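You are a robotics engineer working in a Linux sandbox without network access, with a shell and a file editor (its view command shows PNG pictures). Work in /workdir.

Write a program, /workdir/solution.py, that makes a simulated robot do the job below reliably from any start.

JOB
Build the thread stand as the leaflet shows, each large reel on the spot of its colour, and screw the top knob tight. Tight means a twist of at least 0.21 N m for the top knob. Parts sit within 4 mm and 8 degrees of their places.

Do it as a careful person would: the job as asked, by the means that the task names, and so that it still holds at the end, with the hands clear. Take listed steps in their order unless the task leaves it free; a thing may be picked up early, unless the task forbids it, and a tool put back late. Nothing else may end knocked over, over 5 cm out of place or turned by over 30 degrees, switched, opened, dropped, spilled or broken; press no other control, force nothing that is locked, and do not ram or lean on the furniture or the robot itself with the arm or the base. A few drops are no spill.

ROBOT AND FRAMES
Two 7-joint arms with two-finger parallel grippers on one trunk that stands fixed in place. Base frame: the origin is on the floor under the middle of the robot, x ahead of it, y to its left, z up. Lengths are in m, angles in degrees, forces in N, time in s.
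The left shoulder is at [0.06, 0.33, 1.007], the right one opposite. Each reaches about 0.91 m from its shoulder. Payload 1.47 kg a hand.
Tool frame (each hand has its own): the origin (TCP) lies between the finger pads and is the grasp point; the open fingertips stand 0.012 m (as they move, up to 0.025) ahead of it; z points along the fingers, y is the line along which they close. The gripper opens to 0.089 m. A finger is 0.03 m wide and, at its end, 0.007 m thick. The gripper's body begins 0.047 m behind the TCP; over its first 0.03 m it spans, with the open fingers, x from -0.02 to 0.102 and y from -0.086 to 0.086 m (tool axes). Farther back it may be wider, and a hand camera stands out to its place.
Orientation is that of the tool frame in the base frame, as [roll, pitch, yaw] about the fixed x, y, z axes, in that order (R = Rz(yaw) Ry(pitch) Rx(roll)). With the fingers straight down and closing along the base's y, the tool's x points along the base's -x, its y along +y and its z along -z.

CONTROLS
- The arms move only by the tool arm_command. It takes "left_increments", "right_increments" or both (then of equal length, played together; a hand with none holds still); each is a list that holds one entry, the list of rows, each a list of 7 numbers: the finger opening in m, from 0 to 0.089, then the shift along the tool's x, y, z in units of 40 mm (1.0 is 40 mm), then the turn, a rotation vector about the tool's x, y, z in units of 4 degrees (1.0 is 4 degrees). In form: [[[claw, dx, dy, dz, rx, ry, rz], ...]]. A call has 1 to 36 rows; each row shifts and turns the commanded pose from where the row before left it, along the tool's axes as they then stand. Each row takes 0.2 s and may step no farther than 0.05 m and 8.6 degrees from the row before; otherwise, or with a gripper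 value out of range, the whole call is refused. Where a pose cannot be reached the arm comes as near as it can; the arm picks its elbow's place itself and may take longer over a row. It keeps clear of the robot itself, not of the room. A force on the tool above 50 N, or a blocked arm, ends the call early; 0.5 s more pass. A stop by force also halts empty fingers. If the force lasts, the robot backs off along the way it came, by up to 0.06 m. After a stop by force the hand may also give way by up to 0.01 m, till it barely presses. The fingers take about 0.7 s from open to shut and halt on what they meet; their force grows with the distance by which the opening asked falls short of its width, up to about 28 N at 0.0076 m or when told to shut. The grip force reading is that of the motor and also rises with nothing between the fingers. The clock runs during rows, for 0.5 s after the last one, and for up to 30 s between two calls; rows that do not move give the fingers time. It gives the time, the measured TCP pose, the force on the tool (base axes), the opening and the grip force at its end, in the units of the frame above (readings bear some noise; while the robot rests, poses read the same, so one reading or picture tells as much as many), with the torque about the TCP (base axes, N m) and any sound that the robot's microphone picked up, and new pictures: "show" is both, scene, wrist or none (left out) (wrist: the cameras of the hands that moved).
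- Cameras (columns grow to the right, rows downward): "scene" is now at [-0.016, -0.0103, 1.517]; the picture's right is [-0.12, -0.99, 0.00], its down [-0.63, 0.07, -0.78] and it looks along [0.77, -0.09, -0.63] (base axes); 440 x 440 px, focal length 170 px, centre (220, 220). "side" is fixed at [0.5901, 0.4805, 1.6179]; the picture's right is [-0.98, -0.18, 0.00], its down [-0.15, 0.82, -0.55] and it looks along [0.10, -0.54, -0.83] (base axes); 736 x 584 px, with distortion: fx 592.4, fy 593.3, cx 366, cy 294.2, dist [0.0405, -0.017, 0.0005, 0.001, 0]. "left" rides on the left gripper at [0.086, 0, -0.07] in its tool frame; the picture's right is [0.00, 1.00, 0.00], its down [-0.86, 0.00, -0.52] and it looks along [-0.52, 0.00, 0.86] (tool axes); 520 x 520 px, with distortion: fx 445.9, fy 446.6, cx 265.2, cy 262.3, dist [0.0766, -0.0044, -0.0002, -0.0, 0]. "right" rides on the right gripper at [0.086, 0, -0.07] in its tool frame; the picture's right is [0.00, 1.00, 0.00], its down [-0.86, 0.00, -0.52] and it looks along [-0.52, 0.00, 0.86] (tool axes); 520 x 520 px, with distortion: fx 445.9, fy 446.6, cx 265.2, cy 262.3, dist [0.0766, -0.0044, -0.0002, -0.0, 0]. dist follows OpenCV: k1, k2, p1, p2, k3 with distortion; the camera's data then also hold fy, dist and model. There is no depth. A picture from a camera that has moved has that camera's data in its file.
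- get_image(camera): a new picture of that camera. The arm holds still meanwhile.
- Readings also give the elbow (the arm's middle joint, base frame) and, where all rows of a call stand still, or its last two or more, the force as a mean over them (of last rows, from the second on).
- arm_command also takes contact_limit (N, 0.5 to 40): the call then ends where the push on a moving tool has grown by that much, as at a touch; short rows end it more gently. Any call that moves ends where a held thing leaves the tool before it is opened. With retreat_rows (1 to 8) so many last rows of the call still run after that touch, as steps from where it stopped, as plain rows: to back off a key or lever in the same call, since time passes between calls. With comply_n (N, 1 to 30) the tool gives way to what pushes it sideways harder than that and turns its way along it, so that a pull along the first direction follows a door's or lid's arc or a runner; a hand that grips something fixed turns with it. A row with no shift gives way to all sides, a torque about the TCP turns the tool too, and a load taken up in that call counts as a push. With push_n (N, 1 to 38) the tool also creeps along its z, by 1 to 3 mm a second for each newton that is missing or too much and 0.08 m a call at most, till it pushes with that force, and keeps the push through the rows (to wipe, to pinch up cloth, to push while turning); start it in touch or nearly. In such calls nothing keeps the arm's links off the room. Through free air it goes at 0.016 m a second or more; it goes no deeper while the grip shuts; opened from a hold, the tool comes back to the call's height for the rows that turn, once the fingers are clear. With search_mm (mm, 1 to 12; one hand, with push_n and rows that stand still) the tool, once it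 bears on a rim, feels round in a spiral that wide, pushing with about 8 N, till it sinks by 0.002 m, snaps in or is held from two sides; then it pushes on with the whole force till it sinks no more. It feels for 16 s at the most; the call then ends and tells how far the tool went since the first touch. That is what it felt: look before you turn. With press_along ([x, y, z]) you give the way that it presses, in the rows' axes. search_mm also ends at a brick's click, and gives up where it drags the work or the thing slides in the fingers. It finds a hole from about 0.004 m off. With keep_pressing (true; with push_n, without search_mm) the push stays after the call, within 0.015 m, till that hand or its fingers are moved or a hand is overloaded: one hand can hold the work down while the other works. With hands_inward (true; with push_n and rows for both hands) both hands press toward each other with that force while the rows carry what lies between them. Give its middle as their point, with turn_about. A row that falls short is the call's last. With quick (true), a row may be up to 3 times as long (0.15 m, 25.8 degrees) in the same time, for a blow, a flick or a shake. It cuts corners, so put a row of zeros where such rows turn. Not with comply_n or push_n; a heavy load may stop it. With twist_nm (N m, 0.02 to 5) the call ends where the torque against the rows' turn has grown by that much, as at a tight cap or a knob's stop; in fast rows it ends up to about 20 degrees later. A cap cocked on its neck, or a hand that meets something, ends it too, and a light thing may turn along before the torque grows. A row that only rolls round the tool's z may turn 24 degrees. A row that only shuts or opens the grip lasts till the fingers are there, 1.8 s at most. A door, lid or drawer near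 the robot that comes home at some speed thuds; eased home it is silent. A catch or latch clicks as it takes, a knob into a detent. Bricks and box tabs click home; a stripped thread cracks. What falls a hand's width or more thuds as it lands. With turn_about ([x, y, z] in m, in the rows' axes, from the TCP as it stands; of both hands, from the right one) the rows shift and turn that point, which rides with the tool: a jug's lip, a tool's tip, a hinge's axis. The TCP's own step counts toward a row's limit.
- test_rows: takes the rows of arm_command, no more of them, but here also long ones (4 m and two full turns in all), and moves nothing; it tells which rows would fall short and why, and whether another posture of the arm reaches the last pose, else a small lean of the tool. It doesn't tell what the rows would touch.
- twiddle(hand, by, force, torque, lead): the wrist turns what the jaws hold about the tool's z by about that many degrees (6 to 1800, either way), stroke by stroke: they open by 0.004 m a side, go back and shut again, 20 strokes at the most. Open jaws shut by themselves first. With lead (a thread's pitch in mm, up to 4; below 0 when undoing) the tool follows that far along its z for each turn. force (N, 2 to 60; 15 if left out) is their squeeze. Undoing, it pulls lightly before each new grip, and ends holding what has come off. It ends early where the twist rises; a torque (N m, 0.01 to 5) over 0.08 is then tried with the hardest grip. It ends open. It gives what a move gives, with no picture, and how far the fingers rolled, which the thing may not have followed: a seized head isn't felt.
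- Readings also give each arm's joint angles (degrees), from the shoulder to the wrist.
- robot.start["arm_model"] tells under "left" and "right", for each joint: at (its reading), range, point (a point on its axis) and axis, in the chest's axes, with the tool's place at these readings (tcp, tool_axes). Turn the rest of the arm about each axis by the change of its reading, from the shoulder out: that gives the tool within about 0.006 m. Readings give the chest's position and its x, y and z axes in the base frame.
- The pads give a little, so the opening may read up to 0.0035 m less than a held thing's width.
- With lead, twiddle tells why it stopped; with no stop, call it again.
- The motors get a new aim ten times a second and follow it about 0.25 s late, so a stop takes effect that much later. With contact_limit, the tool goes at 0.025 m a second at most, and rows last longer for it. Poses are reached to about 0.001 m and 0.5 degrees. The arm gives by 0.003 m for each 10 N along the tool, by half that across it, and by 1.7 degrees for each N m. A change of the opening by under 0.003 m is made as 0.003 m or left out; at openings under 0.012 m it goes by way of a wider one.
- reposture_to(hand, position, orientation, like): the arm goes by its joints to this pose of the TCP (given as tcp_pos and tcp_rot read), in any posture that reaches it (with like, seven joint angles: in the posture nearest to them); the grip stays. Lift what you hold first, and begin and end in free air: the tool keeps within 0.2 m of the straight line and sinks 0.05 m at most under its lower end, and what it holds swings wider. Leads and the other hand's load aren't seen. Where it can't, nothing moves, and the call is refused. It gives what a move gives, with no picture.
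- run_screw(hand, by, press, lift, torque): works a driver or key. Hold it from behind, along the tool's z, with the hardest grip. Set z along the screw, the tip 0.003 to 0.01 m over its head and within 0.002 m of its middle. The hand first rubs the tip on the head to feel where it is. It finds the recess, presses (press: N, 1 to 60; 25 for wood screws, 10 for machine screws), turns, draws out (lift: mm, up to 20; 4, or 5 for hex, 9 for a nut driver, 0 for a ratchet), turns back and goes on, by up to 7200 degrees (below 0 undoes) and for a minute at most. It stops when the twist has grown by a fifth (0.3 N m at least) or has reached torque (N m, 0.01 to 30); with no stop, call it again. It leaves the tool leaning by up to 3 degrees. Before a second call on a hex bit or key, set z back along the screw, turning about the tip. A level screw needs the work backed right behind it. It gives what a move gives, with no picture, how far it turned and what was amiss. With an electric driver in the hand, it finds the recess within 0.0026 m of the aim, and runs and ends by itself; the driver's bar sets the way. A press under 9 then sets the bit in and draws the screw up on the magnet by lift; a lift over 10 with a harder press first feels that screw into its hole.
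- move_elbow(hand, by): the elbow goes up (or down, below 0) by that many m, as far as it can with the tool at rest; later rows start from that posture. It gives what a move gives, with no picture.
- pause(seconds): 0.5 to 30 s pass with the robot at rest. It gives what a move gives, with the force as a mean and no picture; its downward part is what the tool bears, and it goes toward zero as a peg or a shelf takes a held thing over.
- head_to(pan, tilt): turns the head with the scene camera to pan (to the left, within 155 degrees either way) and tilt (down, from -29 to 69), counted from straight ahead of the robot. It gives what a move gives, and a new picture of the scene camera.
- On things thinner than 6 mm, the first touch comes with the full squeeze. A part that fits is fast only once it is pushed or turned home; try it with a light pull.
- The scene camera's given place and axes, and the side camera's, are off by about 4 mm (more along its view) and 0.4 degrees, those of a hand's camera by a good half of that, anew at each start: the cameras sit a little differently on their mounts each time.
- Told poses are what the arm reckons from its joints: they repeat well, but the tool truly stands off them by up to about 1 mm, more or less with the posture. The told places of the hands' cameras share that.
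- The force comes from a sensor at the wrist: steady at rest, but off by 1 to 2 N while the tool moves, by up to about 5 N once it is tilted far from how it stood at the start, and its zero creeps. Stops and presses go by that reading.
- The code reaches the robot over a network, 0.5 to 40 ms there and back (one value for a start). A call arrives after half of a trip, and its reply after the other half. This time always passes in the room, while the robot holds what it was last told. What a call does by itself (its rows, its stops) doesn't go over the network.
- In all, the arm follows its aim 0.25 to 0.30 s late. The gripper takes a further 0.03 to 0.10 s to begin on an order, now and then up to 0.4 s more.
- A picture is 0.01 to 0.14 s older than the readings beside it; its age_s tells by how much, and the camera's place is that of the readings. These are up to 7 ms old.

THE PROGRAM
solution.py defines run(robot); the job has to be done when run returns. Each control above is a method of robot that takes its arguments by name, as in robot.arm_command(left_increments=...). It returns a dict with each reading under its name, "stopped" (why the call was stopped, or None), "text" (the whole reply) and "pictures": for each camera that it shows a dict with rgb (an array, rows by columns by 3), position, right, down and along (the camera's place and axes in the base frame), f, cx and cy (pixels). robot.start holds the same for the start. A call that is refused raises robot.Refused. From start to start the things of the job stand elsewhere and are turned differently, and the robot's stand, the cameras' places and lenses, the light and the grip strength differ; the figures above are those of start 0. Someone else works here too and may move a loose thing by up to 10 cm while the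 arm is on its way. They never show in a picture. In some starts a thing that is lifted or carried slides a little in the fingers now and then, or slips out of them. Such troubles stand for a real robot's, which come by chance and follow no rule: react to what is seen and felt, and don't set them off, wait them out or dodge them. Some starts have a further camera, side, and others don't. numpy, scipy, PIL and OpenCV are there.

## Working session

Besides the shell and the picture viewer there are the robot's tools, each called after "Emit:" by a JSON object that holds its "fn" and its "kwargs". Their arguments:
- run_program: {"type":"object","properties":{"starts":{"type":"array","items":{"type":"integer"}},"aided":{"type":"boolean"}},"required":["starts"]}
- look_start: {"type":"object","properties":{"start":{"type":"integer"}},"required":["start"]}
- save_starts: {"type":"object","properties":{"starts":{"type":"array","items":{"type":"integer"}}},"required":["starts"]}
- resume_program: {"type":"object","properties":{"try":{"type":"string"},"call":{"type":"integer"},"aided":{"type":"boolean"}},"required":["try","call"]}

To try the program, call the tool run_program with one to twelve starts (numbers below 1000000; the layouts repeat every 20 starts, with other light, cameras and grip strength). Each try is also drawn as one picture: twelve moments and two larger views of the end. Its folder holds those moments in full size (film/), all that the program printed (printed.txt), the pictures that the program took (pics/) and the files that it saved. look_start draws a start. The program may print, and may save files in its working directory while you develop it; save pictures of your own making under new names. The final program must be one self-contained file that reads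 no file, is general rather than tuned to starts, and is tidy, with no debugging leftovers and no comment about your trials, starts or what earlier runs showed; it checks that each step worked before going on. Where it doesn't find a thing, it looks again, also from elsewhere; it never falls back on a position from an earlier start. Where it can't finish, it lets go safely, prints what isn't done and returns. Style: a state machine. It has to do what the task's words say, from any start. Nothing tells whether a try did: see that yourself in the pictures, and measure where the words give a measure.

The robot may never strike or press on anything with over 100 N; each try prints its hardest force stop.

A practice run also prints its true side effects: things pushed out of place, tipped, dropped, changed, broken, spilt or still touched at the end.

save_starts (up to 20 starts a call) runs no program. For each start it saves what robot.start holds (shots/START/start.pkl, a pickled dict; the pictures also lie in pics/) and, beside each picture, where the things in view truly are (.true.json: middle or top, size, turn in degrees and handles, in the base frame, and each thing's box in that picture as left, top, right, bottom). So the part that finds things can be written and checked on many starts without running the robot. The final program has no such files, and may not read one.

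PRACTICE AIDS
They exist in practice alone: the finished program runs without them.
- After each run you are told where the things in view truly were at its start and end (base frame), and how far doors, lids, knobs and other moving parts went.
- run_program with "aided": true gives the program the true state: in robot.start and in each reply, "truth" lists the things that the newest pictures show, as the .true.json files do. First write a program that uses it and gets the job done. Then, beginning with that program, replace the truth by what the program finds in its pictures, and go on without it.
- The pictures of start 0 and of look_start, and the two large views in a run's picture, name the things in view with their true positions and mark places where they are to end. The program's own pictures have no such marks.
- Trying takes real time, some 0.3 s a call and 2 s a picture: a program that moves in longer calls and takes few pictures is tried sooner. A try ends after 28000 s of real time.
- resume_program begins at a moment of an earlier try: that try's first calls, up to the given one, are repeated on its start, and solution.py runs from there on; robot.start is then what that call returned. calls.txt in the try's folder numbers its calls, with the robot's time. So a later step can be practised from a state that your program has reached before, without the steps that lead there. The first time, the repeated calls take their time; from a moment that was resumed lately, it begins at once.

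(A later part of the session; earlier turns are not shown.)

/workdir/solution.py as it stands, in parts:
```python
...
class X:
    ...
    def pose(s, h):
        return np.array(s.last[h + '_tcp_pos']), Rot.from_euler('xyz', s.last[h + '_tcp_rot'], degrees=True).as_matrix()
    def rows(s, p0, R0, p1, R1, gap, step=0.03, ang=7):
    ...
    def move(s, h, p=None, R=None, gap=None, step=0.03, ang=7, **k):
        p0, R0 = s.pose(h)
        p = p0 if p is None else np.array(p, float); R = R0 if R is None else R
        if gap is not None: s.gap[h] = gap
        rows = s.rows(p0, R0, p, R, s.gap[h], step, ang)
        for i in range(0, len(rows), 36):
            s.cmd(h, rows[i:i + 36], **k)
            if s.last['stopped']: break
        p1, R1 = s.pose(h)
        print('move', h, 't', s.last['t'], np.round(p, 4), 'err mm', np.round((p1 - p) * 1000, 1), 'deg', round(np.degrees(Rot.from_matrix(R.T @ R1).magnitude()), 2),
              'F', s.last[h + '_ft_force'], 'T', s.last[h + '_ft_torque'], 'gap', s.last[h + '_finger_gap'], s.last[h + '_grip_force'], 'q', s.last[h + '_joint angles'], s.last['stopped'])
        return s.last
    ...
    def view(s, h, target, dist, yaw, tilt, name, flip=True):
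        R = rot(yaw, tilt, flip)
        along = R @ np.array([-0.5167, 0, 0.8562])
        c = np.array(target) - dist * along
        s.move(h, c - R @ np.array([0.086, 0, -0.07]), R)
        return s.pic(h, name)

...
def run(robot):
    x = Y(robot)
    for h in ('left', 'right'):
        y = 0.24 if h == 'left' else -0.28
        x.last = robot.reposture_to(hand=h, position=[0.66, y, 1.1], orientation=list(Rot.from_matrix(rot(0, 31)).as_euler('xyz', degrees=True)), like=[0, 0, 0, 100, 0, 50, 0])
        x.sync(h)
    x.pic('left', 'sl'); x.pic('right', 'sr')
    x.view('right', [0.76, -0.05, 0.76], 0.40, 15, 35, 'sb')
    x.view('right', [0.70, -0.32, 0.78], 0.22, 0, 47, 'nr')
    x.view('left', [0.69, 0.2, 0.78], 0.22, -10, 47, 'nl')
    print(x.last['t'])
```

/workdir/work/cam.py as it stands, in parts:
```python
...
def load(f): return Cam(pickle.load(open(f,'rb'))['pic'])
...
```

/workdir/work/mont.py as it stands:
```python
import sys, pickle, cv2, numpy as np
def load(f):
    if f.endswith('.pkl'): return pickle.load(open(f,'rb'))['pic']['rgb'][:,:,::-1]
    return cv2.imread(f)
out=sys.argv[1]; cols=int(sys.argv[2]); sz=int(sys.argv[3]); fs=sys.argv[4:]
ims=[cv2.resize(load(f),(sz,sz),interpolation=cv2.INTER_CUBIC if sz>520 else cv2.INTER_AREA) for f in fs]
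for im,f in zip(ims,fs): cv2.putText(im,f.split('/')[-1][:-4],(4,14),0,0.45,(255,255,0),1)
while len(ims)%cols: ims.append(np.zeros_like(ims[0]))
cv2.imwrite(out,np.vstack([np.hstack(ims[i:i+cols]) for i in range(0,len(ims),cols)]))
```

```bash
cd /workdir; ls -l --time-style=full-iso runs/*/sl.pkl runs/*/nl.pkl | awk '{print $7,$9}' | sort
```

```text
10:48:25.727318842 runs/007_start8/sl.pkl
10:48:27.049819088 runs/007_start3/sl.pkl
10:48:27.757193864 runs/007_start7/sl.pkl
10:48:28.485708252 runs/007_start4/sl.pkl
10:48:51.693361815 runs/007_start7/nl.pkl
10:48:51.766407687 runs/007_start3/nl.pkl
10:48:53.387142316 runs/007_start8/nl.pkl
10:48:53.464407261 runs/007_start4/nl.pkl
10:49:00.404516545 runs/007_start1/sl.pkl
10:49:00.715662418 runs/007_start6/sl.pkl
10:49:01.128189403 runs/007_start5/sl.pkl
10:49:01.653778319 runs/007_start2/sl.pkl
10:49:20.631942523 runs/007_start6/nl.pkl
10:49:21.338032918 runs/007_start5/nl.pkl
10:49:23.396627691 runs/007_start2/nl.pkl
10:49:29.252885629 runs/007_start1/nl.pkl
```

```bash
cd /workdir; python3 work/mont.py work/b.png 8 240 runs/007_start?/sl.pkl runs/007_start?/sr.pkl runs/007_start?/nl.pkl runs/007_start?/nr.pkl
```

```text
(no output)
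```

View /workdir/work/b.png

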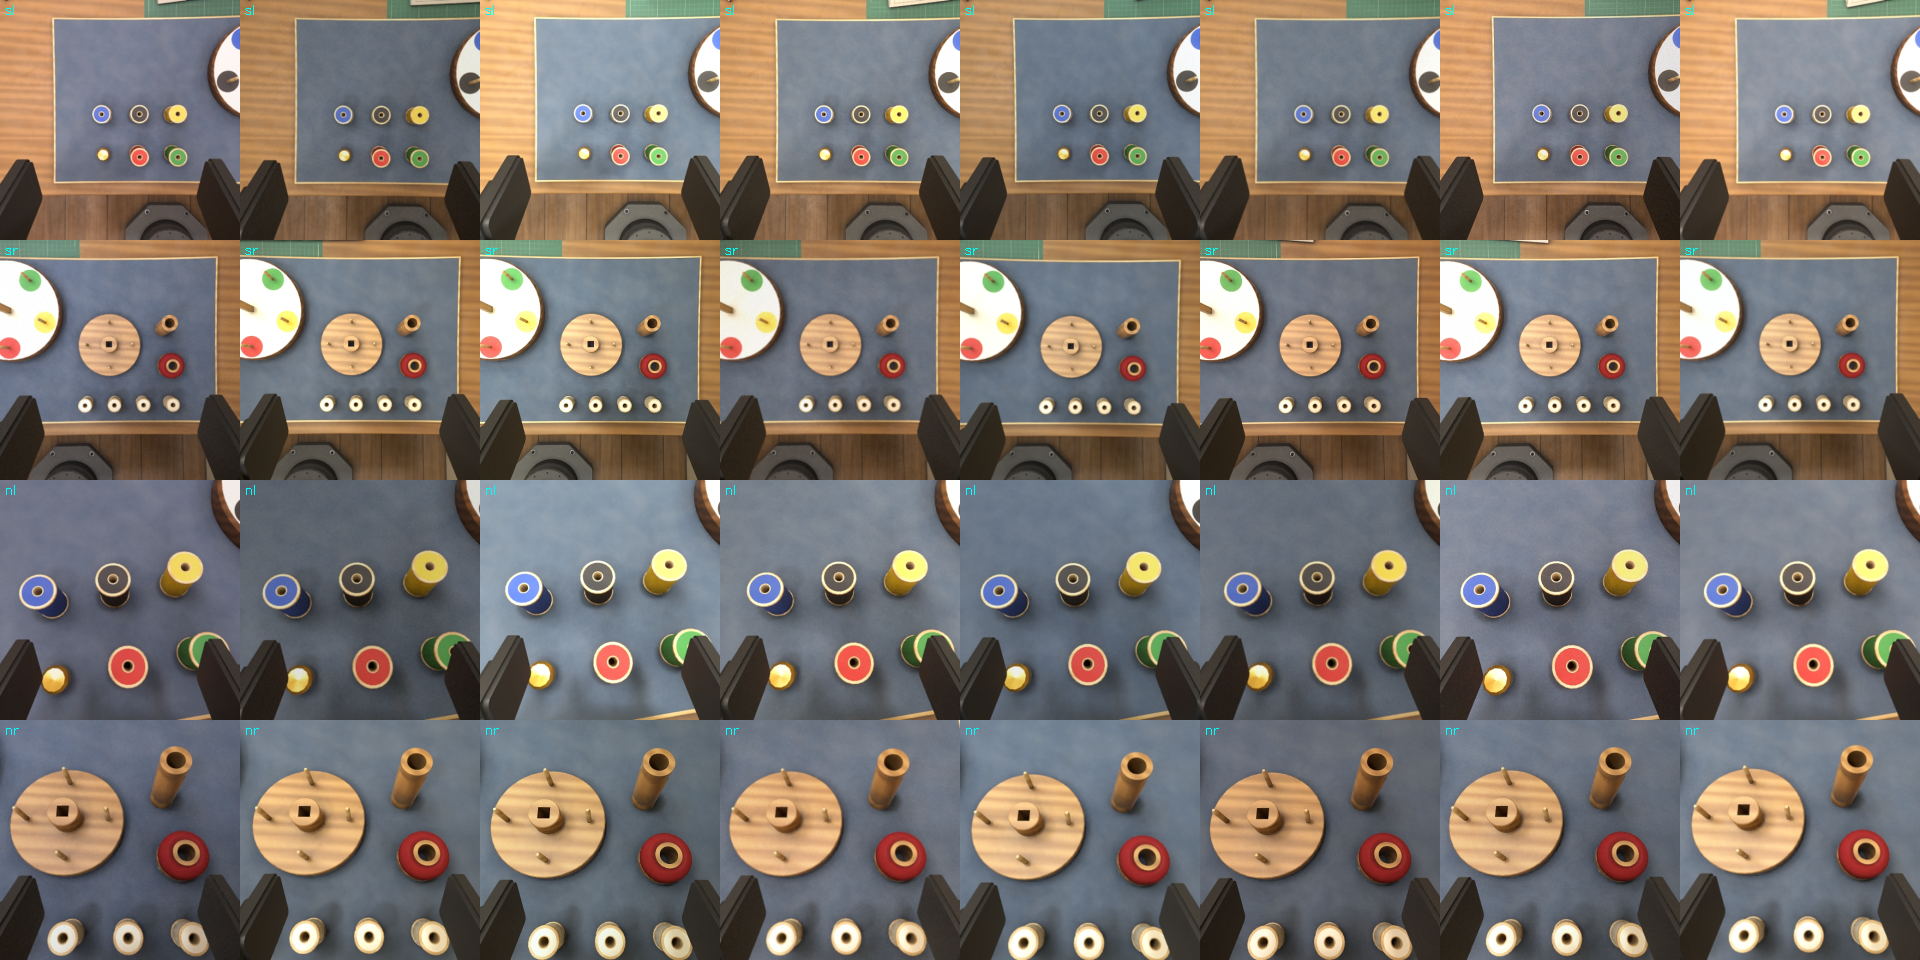

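```bash
cd /workdir
mkdir -p src; cat > src/a_shapes.py <<'EOF'
"""Builds the thread stand of the leaflet with two arms.

The hand cameras find each part by fitting its known shape to the edges in a picture.  A planner picks
the arm, the grasp and a low route for it.  Above its peg or the post, the part in the fingers and its
target are measured in one picture, and the part is lowered by touch.  A state machine takes the
leaflet's steps in their order, checks each, and fetches again what was moved or has slipped.
"""
import itertools
from dataclasses import dataclass, field

import cv2
import numpy as np
from scipy.spatial.transform import Rotation

MM = 1e-3
UP = np.array([0.0, 0.0, 1.0])


# ---------------------------------------------------------------- geometry

def turn(axis, degrees):
    """Rotation matrix about the x, y or z axis."""
    c, s = np.cos(np.radians(degrees)), np.sin(np.radians(degrees))
    return np.array({'x': [[1, 0, 0], [0, c, -s], [0, s, c]],
                     'y': [[c, 0, s], [0, 1, 0], [-s, 0, c]],
                     'z': [[c, -s, 0], [s, c, 0], [0, 0, 1]]}[axis], float)


def unit(v):
    v = np.asarray(v, float)
    return v / np.maximum(np.linalg.norm(v, axis=-1, keepdims=True), 1e-12)


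def length(v):
    return float(np.linalg.norm(v))


def polar(radius, degrees):
    a = np.radians(degrees)
    return np.stack([radius * np.cos(a), radius * np.sin(a)], -1)


def bearing(v):
    return float(np.degrees(np.arctan2(v[1], v[0])))


def wrap(degrees, period=360.0):
    return (degrees + period / 2) % period - period / 2


def angle_between(a, b):
    return float(np.degrees(np.arccos(np.clip(unit(a) @ unit(b), -1, 1))))


def swing(a, b):
    """The least rotation that takes direction a to direction b."""
    return Rotation.from_rotvec(unit(np.cross(a, b)) * angle_between(a, b), degrees=True).as_matrix()


@dataclass
class Pose:
    p: np.ndarray
    R: np.ndarray = field(default_factory=lambda: np.eye(3))

    def __matmul__(self, other):
        return Pose(self.p + self.R @ other.p, self.R @ other.R)

    def inverse(self):
        return Pose(-self.R.T @ self.p, self.R.T)

    def carry(self, points):
        return np.asarray(points, float) @ self.R.T + self.p

    def shifted(self, by):
        return Pose(self.p + by, self.R)

    @property
    def axis(self):
        return self.R[:, 2]

    @property
    def yaw(self):
        return bearing(self.R[:, 0])


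# ---------------------------------------------------------------- the kit

COLOURS = {
    'felt': (95, 103, 122), 'white': (250, 243, 225), 'walnut': (110, 65, 35), 'wood': (220, 165, 110),
    'post': (185, 125, 75), 'birch': (240, 210, 160), 'steel': (235, 235, 235), 'brass': (240, 195, 85),
    'velvet': (160, 40, 42), 'cream': (245, 235, 212), 'finger': (45, 42, 38),
    'red': (225, 78, 72), 'yellow': (238, 208, 75), 'green': (92, 165, 80), 'blue': (92, 118, 200),
    'black': (88, 80, 76),
}
MATERIALS = list(COLOURS)
PALETTE = np.array(list(COLOURS.values()), float)
SPOT_COLOURS = ('red', 'yellow', 'green', 'blue', 'black')

BASE_RADIUS, BASE_TOP, BASE_PEG_TOP = 104 * MM, 24 * MM, 60 * MM
POST_HALF, POST_TOP, STUD_TOP = 6 * MM, 172 * MM, 186 * MM
TIER_TOP, TIER_PEG_TOP = 16 * MM, 46 * MM
SPOTS = {colour: polar(78 * MM, 180 + 72 * i) for i, colour in enumerate(SPOT_COLOURS)}
TIER_PEGS = [polar(48.5 * MM, 90 * i) for i in range(4)]


def turned(profile, material, at=(0.0, 0.0)):
    """Solids (x, y, z0, z1, r0, r1, is_box, material) from a profile of (z, radius) in mm."""
    return [(*at, z0 * MM, z1 * MM, r0 * MM, r1 * MM, 0, MATERIALS.index(material))
            for (z0, r0), (z1, r1) in zip(profile, profile[1:])]


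def block(z0, z1, half_x, half_y, material, at=(0.0, 0.0)):
    """A box as a solid; its two radii are its half widths."""
    return [(*at, z0, z1, half_x, half_y, 1, MATERIALS.index(material))]


def peg(foot, top, at):
    foot, top = foot / MM, top / MM
    return turned([(foot, 3), (top - 4, 3), (top, 1.4)], 'birch', at)


def label(z, inner, outer, material, at=(0.0, 0.0)):
    return [(*at, z, inner, outer, MATERIALS.index(material))]


class Shape:
    """Convex solids along z, less a through bore, with flat rings of paint on their top faces."""

    def __init__(self, solids, bore=0.0, square_bore=False, paint=(), height=0.0, grip=0.0, tell=()):
        self.solids = np.array(solids, float)
        self.bore, self.square_bore, self.paint = bore, square_bore, list(paint)
        self.top = self.solids[:, 3].max()
        self.height = height or self.top
        self.radius = (np.hypot(*self.solids[:, :2].T) + self.solids[:, 4:6].max(1)).max()
        self.grip = grip or 2 * self.radius
        self.tell = [MATERIALS.index(m) for m in tell]
        self.middle = UP * (self.top + self.solids[:, 2].min()) / 2
        self.bound = np.hypot(self.radius * (1 + 0.42 * self.solids[:, 6].max()), self.top - self.middle[2])
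        self.rims = self._rims()

    def _rims(self):
        """Outlines (x, y, z, radius, is_square) that do not depend on the point of view."""
        rims = [(x, y, z, r, box) for x, y, z0, z1, r0, r1, box, _ in self.solids for z, r in ((z0, r0), (z1, r1))]
        rims += [(x, y, z, r, 0) for x, y, z, inner, outer, _ in self.paint for r in (inner, outer) if r]
        if self.bore:
            rims += [(0, 0, z, self.bore, self.square_bore) for z in (0, self.height)]
        return np.unique(np.round(rims, 6), axis=0)

    def outline(self, eye, step):
        """Points and tangents along all edges as seen from eye, the hidden ones included."""
        points, tangents = [], []

        def line(a, b):
            n = max(1, int(length(b - a) / step))
            points.append(a + (b - a) * ((np.arange(n) + 0.5) / n)[:, None])
            tangents.append(np.tile(unit(b - a), (n, 1)))

        corners = np.array([(1, 1), (-1, 1), (-1, -1), (1, -1), (1, 1)])
        for x, y, z, r, square in self.rims:
            if square:
                for a, b in zip(corners, corners[1:]):
                    line(np.r_[(x, y) + r * a, z], np.r_[(x, y) + r * b, z])
            else:
                a = np.linspace(0, 360, int(np.clip(2 * np.pi * r / step, 10, 160)), endpoint=False)
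                points.append(np.c_[(x, y) + polar(r, a), np.full(len(a), z)])
                tangents.append(np.c_[polar(1, a + 90), np.zeros(len(a))])
        for x, y, z0, z1, r0, r1, box, _ in self.solids:
            if box:
                for a in corners[:4]:
                    line(np.r_[(x, y) + r0 * a, z0], np.r_[(x, y) + r0 * a, z1])
                continue
            toward = eye[:2] - (x, y)
            graze = (r0 + (r1 - r0) * (eye[2] - z0) / (z1 - z0)) / max(length(toward), 1e-9)
            if abs(graze) < 1:
                for side in (-1, 1):
                    a = bearing(toward) + side * np.degrees(np.arccos(graze))
                    line(np.r_[(x, y) + polar(r0, a), z0], np.r_[(x, y) + polar(r1, a), z1])
        return np.concatenate(points), np.concatenate(tangents)

    @staticmethod
    def _passage(solids, eye, rays):
        """Where the rays enter and leave the side walls of each solid."""
        x, y, z0, z1, r0, r1, box = solids.T[:7, :, None]
        ox, oy, (dx, dy, dz) = eye[0] - x, eye[1] - y, rays.T
        slope = (r1 - r0) / (z1 - z0)
        radius = r0 + slope * (eye[2] - z0)
        a = dx * dx + dy * dy - (slope * dz) ** 2 + 1e-15
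        b = ox * dx + oy * dy - slope * dz * radius
        root = b * b - a * (ox * ox + oy * oy - radius * radius)
        half = np.sqrt(np.maximum(root, 0))
        enter, leave = (-b - half) / a, (-b + half) / a
        enter = np.where((a < 0) & (slope * dz < 0), -np.inf, np.where(root < 0, np.inf, enter))
        leave = np.where((a < 0) & (slope * dz > 0), np.inf, leave)
        if box.any():
            dx, dy = dx + 1e-12, dy + 1e-12
            span_x, span_y = r0 / np.abs(dx), r1 / np.abs(dy)
            enter = np.where(box, np.maximum(-ox / dx - span_x, -oy / dy - span_y), enter)
            leave = np.where(box, np.minimum(-ox / dx + span_x, -oy / dy + span_y), leave)
        return enter, leave

    def cast(self, eye, rays):
        """Depth, material and surface normal of what each ray meets first, and whether that is in the bore."""
        wall, leave = self._passage(self.solids, eye, rays)
        faces = (self.solids[:, 2:4].T[:, :, None] - eye[2]) / (rays[:, 2] + 1e-12)
        enter, leave = np.maximum(wall, faces.min(0)), np.minimum(leave, faces.max(0))
        in_bore = np.zeros(enter.shape, bool)
        if self.bore:
            bore = np.array([[0, 0, 0, 1, self.bore, self.bore, self.square_bore]], float)
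            bore_in, bore_out = self._passage(bore, eye, rays)
            in_bore = (enter > bore_in) & (enter < bore_out)
            enter = np.where(in_bore, bore_out, enter)
        enter = np.where((enter < leave) & (enter > 0), enter, np.inf)
        first = enter.argmin(0), np.arange(len(rays))
        depth, solid, in_bore = enter[first], self.solids[first[0]], in_bore[first]
        hit = eye + rays * np.minimum(depth, 9)[:, None]
        flat = ~in_bore & (depth > wall[first])
        lean = np.where(in_bore | (solid[:, 6] > 0), 0, (solid[:, 4] - solid[:, 5]) / (solid[:, 3] - solid[:, 2]))
        normal = unit(np.c_[unit(hit[:, :2] - solid[:, :2]) * np.where(in_bore, -1, 1)[:, None], lean])
        normal[flat] = -np.sign(rays[flat, 2:]) * UP
        material = solid[:, 7].astype(int)
        for x, y, z, inner, outer, paint in self.paint:
            r = np.hypot(hit[:, 0] - x, hit[:, 1] - y)
            material[flat & (np.abs(hit[:, 2] - z) < 1e-5) & (r > inner) & (r < outer)] = paint
        return depth, material, normal, in_bore


def reel_shape(radius, height, material):
    solids = (turned([(0, radius), (2.7, radius)], 'birch')
              + turned([(2.7, radius - 1), (height - 2.7, radius - 1)], material)
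              + turned([(height - 2.7, radius), (height, radius)], 'birch'))
    return Shape(solids, 4.8 * MM, paint=label(height * MM, 5.6 * MM, (radius - 2.5) * MM, material), tell=[material])


SHAPES = {colour: reel_shape(18, 50, colour) for colour in SPOT_COLOURS}
SHAPES['small'] = reel_shape(14.2, 34, 'cream')
SHAPES['column'] = Shape(
    turned([(0, 15.2), (8, 15.2), (10, 13.5), (16, 15), (59, 15), (65, 13.5), (67, 15.2), (75, 15.2)], 'post'),
    9.4 * MM, tell=['post'])
SHAPES['tier'] = Shape(
    turned([(0, 65.5), (16, 65.5)], 'wood') + turned([(16, 17), (38, 17)], 'wood')
    + [s for at in TIER_PEGS for s in peg(TIER_TOP, TIER_PEG_TOP, at)],
    6.7 * MM, square_bore=True, height=38 * MM, grip=34 * MM, tell=['wood'])
SHAPES['cushion'] = Shape(
    turned([(0, 26), (10, 27)], 'wood')
    + turned([(10, 26), (17, 27), (23, 26.5), (29, 24), (34, 18.5)], 'velvet')
    + turned([(34, 14), (36, 14)], 'wood'), 9.4 * MM, tell=['velvet'])
SHAPES['knob'] = Shape(turned([(0, 11), (3, 13.8), (17, 13.8), (21, 11)], 'brass'), height=22 * MM, tell=['brass'])
SHAPES['base'] = Shape(
    turned([(0, 104), (22.5, 104), (24, 102.5)], 'walnut')
    + [s for at in SPOTS.values() for s in peg(BASE_TOP, BASE_PEG_TOP, at)]
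    + block(BASE_TOP, POST_TOP, POST_HALF, POST_HALF, 'post')
    + turned([(172, 3), (185.2, 3), (186, 2.2)], 'steel'),
    paint=label(BASE_TOP, 0, 102.5 * MM, 'white')
    + [ring for colour, at in SPOTS.items() for ring in label(BASE_TOP, 0, 22.5 * MM, colour, at)],
    tell=['white'])


@dataclass(eq=False)
class Thing:
    """A part, where it was last seen, and the seat on the stand that it has taken, if any."""
    kind: str
    pose: Pose
    seat: object = None

    @property
    def shape(self):
        return SHAPES[self.kind]

    @property
    def middle(self):
        return self.pose.carry(self.shape.middle)

    @property
    def tilt(self):
        return angle_between(self.pose.axis, UP)
EOF
cat > src/b_vision.py <<'EOF'


# ---------------------------------------------------------------- seeing

def fingertip(gap):
    """How far the fingertips stand ahead of the TCP at this opening."""
    return 25 * MM - 44 * MM * (1 - np.sqrt(1 - ((gap / 2 - 12 * MM) / (44 * MM)) ** 2))


def finger_shape(gap):
    """Both fingers, a little larger than life, as they hide things from the hand's camera."""
    tip, solids = fingertip(gap), []
    for side in (-1, 1):
        solids += block(tip - 70 * MM, tip + 3 * MM, 18.5 * MM, 10 * MM, 'finger', (0, side * (gap / 2 + 7.5 * MM)))
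        solids += block(tip - 70 * MM, tip - 33 * MM, 17 * MM, 14 * MM, 'finger', (0, side * (gap / 2 + 22 * MM)))
    return Shape(solids)


@dataclass
class Edges:
    """The edge points of a shape that a picture should show."""
    points: np.ndarray
    normals: np.ndarray
    change: np.ndarray
    weight: np.ndarray
    bare: np.ndarray


@dataclass
class Fit:
    """A pose, the share of its visible edges that the picture bears out, and how much of it is in view."""
    pose: Pose
    score: float = 0.0
    support: int = 0
    in_view: float = 0.0


class View:
    """One picture of a hand's camera, with the pose of that hand."""

    def __init__(self, picture, tool, gap):
        self.tool, self.fingers = tool, finger_shape(gap)
        self.eye = np.array(picture['position'], float)
        u, _, vt = np.linalg.svd(np.array([picture['right'], picture['down'], picture['along']], float))
        self.axes = u @ vt
        self.focal = np.array([picture['f'], picture.get('fy', picture['f'])], float)
        self.centre = np.array([picture['cx'], picture['cy']], float)
        self.k1, self.k2 = picture.get('dist', (0.0, 0.0))[:2]
        self.image = cv2.GaussianBlur(np.asarray(picture['rgb'], np.float32), (0, 0), 0.7)
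        self.size = np.array(self.image.shape[1::-1])
        self.slopes = np.dstack([cv2.Sobel(self.image, cv2.CV_32F, dx, 1 - dx, scale=1 / 8) for dx in (1, 0)])

    def project(self, points):
        q = (np.asarray(points, float) - self.eye) @ self.axes.T
        n = q[..., :2] / np.maximum(q[..., 2:], 1e-3)
        r2 = np.minimum((n * n).sum(-1, keepdims=True), 2)
        return n * (1 + self.k1 * r2 + self.k2 * r2 * r2) * self.focal + self.centre

    def rays(self, pixels):
        n = seen = (np.asarray(pixels, float) - self.centre) / self.focal
        for _ in range(4):
            r2 = np.minimum((n * n).sum(-1, keepdims=True), 2)
            n = seen / (1 + self.k1 * r2 + self.k2 * r2 * r2)
        return unit(np.concatenate([n, np.ones_like(n[..., :1])], -1) @ self.axes)

    def on_plane(self, pixels, z):
        rays = self.rays(pixels)
        return self.eye + rays * (z - self.eye[2]) / np.minimum(rays[..., 2:], -0.2)

    def inside(self, pixels, border=3):
        return ((pixels > border) & (pixels < self.size - 1 - border)).all(-1)

    def scale(self, point):
        """Metres to the pixel at this point."""
        return length(point - self.eye) / self.focal[0]

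    @staticmethod
    def sample(image, pixels):
        grid = np.asarray(pixels, np.float32).reshape(len(pixels), -1, 2)
        return cv2.remap(image, grid, None, cv2.INTER_LINEAR).reshape(*pixels.shape[:-1], -1)

    def render(self, pixels, things):
        """Depth, material and rough colour at these pixels, and the index of the thing there (-1 for none)."""
        rays = self.rays(pixels)
        depth, owner = np.full(len(rays), np.inf), np.full(len(rays), -1)
        material, light = np.zeros(len(rays), int), np.ones(len(rays))
        for i, (shape, pose) in enumerate([(t.shape, t.pose) for t in things] + [(self.fingers, self.tool)]):
            toward = pose.carry(shape.middle) - self.eye
            near = np.flatnonzero(toward @ toward - (rays @ toward) ** 2 < shape.bound ** 2)
            if len(near):
                d, m, normal, in_bore = shape.cast((self.eye - pose.p) @ pose.R, rays[near] @ pose.R)
                front = d < depth[near]
                at = near[front]
                depth[at], material[at], owner[at] = d[front], m[front], i
                light[at] = (np.clip(0.55 + 0.45 * normal @ pose.R[2], 0.35, 1) * np.where(in_bore, 0.6, 1))[front]
        return depth, material, PALETTE[material] * light[:, None], owner

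    def edges(self, thing, others, spacing):
        """The edges of thing that are not hidden, and their share of those that it would show alone."""
        pose, scale = thing.pose, self.scale(thing.middle)
        points, tangents = thing.shape.outline((self.eye - pose.p) @ pose.R, spacing * scale)
        world = pose.carry(points)
        pixels = self.project(world)
        along = unit(self.project(pose.carry(points + 1e-4 * tangents)) - pixels)
        normals, distance = along[:, ::-1] * (1, -1), np.linalg.norm(world - self.eye, axis=1)

        def shown(which, things):
            probes = np.concatenate([pixels[which] + side * normals[which] for side in (-0.7, 0.7)])
            depth, material, colour, owner = (a.reshape(2, len(which), *a.shape[1:]) for a in self.render(probes, things))
            own = (owner == 0) & (np.abs(depth - distance[which]) < 9 * scale + 2 * MM)
            clear = (depth > distance[which] - 2 * scale - 0.5 * MM).any(0) & (own | (depth > distance[which])).all(0)
            change = colour[1] - colour[0]
            keep = own.any(0) & clear & (np.linalg.norm(change, axis=1) > 35)
            return which[keep], change[keep], (owner < 0).any(0)[keep]

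        alone = shown(np.arange(len(points)), [thing])[0]
        which, change, bare = shown(alone[self.inside(pixels[alone])], [thing, *others])
        weight = np.clip(np.linalg.norm(change, axis=1) / 120, 0.3, 1)
        return Edges(points[which], normals[which], unit(change), weight, bare), len(which) / max(len(alone), 1)

    def strength(self, edges, pixels):
        """How steeply the colour changes across each edge in the way expected, at several pixels for each."""
        slopes = np.concatenate([self.sample(self.slopes[..., k:k + 3].copy(), pixels) for k in (0, 3)], -1)
        across = slopes[..., :3] * edges.normals[:, None, :1] + slopes[..., 3:] * edges.normals[:, None, 1:]
        along = slopes[..., 3:] * edges.normals[:, None, :1] - slopes[..., :3] * edges.normals[:, None, 1:]
        signed = (across * edges.change[:, None]).sum(-1)
        signed = np.maximum(signed, 0.5 * np.linalg.norm(across, axis=-1) * edges.bare[:, None])
        return np.maximum(signed - 0.7 * np.linalg.norm(along, axis=-1), 0)

    def slide(self, thing, others, reach):
        """The pose of thing after the sideways shift within reach that suits the picture best."""
        edges, _ = self.edges(thing, others, 7)
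        if len(edges.points) < 8:
            return thing.pose
        radius = reach / self.scale(thing.middle)
        steps = np.arange(-np.ceil(radius / 1.5), np.ceil(radius / 1.5) + 1) * 1.5
        shifts = np.stack(np.meshgrid(steps, steps), -1).reshape(-1, 2)
        shifts = shifts[np.linalg.norm(shifts, axis=1) <= radius + 1]
        world = thing.pose.carry(edges.points)
        anchor = np.median(world, axis=0)
        moves = self.on_plane(self.project(anchor) + shifts, anchor[2]) - anchor
        pixels = self.project(world)
        flow = np.stack([self.project(world + MM * d) - pixels for d in np.eye(3)[:2]], 1) / MM
        strength = self.strength(edges, pixels[:, None] + moves[:, :2] @ flow)
        merit = edges.weight @ (strength / (strength + 8)) * (1 - 0.1 * np.linalg.norm(shifts, axis=1) / (radius + 1))
        return thing.pose.shifted(moves[merit.argmax()])

    def offsets(self, edges, pose, window):
        """How far, in pixels, the nearest strong edge lies from each point, and its strength."""
        steps = np.arange(-window - 0.5, window + 0.6, 0.5)
        pixels = self.project(pose.carry(edges.points))
        strength = self.strength(edges, pixels[:, None] + steps[:, None] * edges.normals[:, None])
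        before, here, after = strength[:, :-2], strength[:, 1:-1], strength[:, 2:]
        peaks = np.where((here >= before) & (here > after), here, 0)
        best = np.arange(len(pixels)), (np.sqrt(peaks) / (1 + (steps[1:-1] / window) ** 2)).argmax(1)
        bend = np.maximum(2 * here[best] - before[best] - after[best], 1e-6)
        return steps[1:-1][best[1]] + np.clip(0.25 * (after[best] - before[best]) / bend, -0.5, 0.5), peaks[best]

    def fit(self, thing, others, reach, leeway, windows=(4, 2.5, 1.5)):
        """Fits thing to the picture; leeway says how far it may be off in height (m), tilt and yaw (degrees)."""
        height, tilt, yaw = leeway
        prior = 1 / np.array([0.02, 0.02, height, *np.radians([tilt, tilt, yaw])]) ** 2
        trial = Thing(thing.kind, self.slide(thing, others, reach) if reach else thing.pose)
        moved, pivot = np.zeros(6), UP * thing.shape.height
        for window in windows:
            edges, in_view = self.edges(trial, others, 4)
            if len(edges.points) < 12:
                return Fit(thing.pose)
            offset, strength = self.offsets(edges, trial.pose, window)
            world, centre = trial.pose.carry(edges.points), trial.pose.carry(pivot)
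            pixels = self.project(world)
            push = np.stack([((self.project(world + 1e-5 * d) - pixels) * edges.normals).sum(1) for d in np.eye(3)], 1) / 1e-5
            jacobian = np.c_[push, np.cross(world - centre, push)]
            step = np.zeros(6)
            for spread in np.linspace(window / 2, window / 4, 4):
                weight = edges.weight * strength / (strength + 8) / (1 + ((offset - jacobian @ step) / spread) ** 2) ** 2
                step = np.linalg.solve(jacobian.T * weight @ jacobian + np.diag(prior), jacobian.T * weight @ offset - prior * moved)
            moved += step
            R = Rotation.from_rotvec(step[3:]).as_matrix() @ trial.pose.R
            trial.pose = Pose(centre + step[:3] - R @ pivot, R)
        good = (strength > 3) & (np.abs(offset - jacobian @ step) < 0.9 + 0.15 * MM / self.scale(centre))
        return Fit(trial.pose, float(edges.weight @ good / edges.weight.sum()), int(good.sum()), in_view)
EOF
cat > work/dev.py <<'EOF'
import sys, glob, pickle, time, types
src = ''.join(open(f).read() for f in sorted(glob.glob('/workdir/src/*.py')))
open('/workdir/work/S.py', 'w').write(src)
sys.path.insert(0, '/workdir/work')
from S import *
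def loadv(f):
    d = pickle.load(open(f, 'rb')); r = d['read']; P = d['pic']
    h = min(('left', 'right'), key=lambda h: length(np.array(r[h + '_tcp_pos']) - P['position']))
    v = View(P, Pose(np.array(r[h + '_tcp_pos']), Rotation.from_euler('xyz', r[h + '_tcp_rot'], degrees=True).as_matrix()), r[h + '_finger_gap'])
    v.rgb = P['rgb']
    return v
Z0 = 0.7487
def truth():
    L = [('red', .625, .205), ('yellow', .71, .13), ('green', .625, .13), ('blue', .71, .28), ('black', .71, .205), ('column', .765, -.37), ('tier', .73, -.255), ('cushion', .685, -.385), ('knob', .625, .28), ('base', .8, -.05)] + [('small', .605, -.205 - .06 * i) for i in range(4)]
    return [Thing(k, Pose(np.array([x, y, Z0]))) for k, x, y in L]
def draw(v, things, others=(), k=2, crop=None):
    rgb = getattr(v, 'rgb', None); rgb = v.image.astype(np.uint8) if rgb is None else rgb
    im = cv2.resize(np.ascontiguousarray(rgb[:, :, ::-1]), None, fx=k, fy=k, interpolation=cv2.INTER_CUBIC)
    for t in things:
        e, _ = v.edges(t, [o for o in list(things) + list(others) if o is not t], 4)
        if not len(e.points): continue
        off, st = v.offsets(e, t.pose, 1.5)
        for p, o, s in zip(v.project(t.pose.carry(e.points)), off, st):
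            cv2.circle(im, tuple(np.round(((p + .5) * k - .5) * 16).astype(int)), 16, (0, 255, 0) if s > 3 and abs(o) < 1.1 else (255, 0, 255), -1, cv2.LINE_AA, 4)
    if crop is not None:
        c, r = crop; c = np.clip(np.round(c * k).astype(int), r * k, 520 * k - r * k); im = im[c[1] - r * k:c[1] + r * k, c[0] - r * k:c[0] + r * k]
    return im
def sheet(ims, cols, name='/workdir/work/a.png', size=None):
    if size: ims = [cv2.resize(i, (size, size), interpolation=cv2.INTER_AREA) for i in ims]
    ims = list(ims)
    while len(ims) % cols: ims.append(np.zeros_like(ims[0]))
    cv2.imwrite(name, np.vstack([np.hstack(ims[i:i + cols]) for i in range(0, len(ims), cols)]))
EOF
cat > work/t1.py <<'EOF'
from dev import *
ims=[]
for f in ('runs/007_start3/nl.pkl','runs/007_start2/nr.pkl','runs/007_start4/sb.pkl'):
    v=loadv(f); T=truth(); out=[]
    for t in T:
        if not v.inside(v.project(t.middle)): continue
        t0=time.time(); r=v.fit(t,[o for o in T if o is not t],0.008,(0.004,0.5,5))
        print(t.kind,np.round((r.pose.p-t.pose.p)*1000,1),round(r.pose.yaw,1),'score %.2f n %d view %.2f  %.0f ms'%(r.score,r.support,r.in_view,1000*(time.time()-t0)))
        t.pose=r.pose
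    ims.append(draw(v,T))
sheet(ims,3,size=680)
EOF
PYTHONPATH=work python3 work/t1.py
```

```text
Traceback (most recent call last):
  File "/workdir/work/t1.py", line 1, in <module>
    from dev import *
  File "/workdir/work/dev.py", line 5, in <module>
    from S import *
  File "/workdir/work/S.py", line 11, in <module>
    import cv2
ModuleNotFoundError: No module named 'cv2'
```

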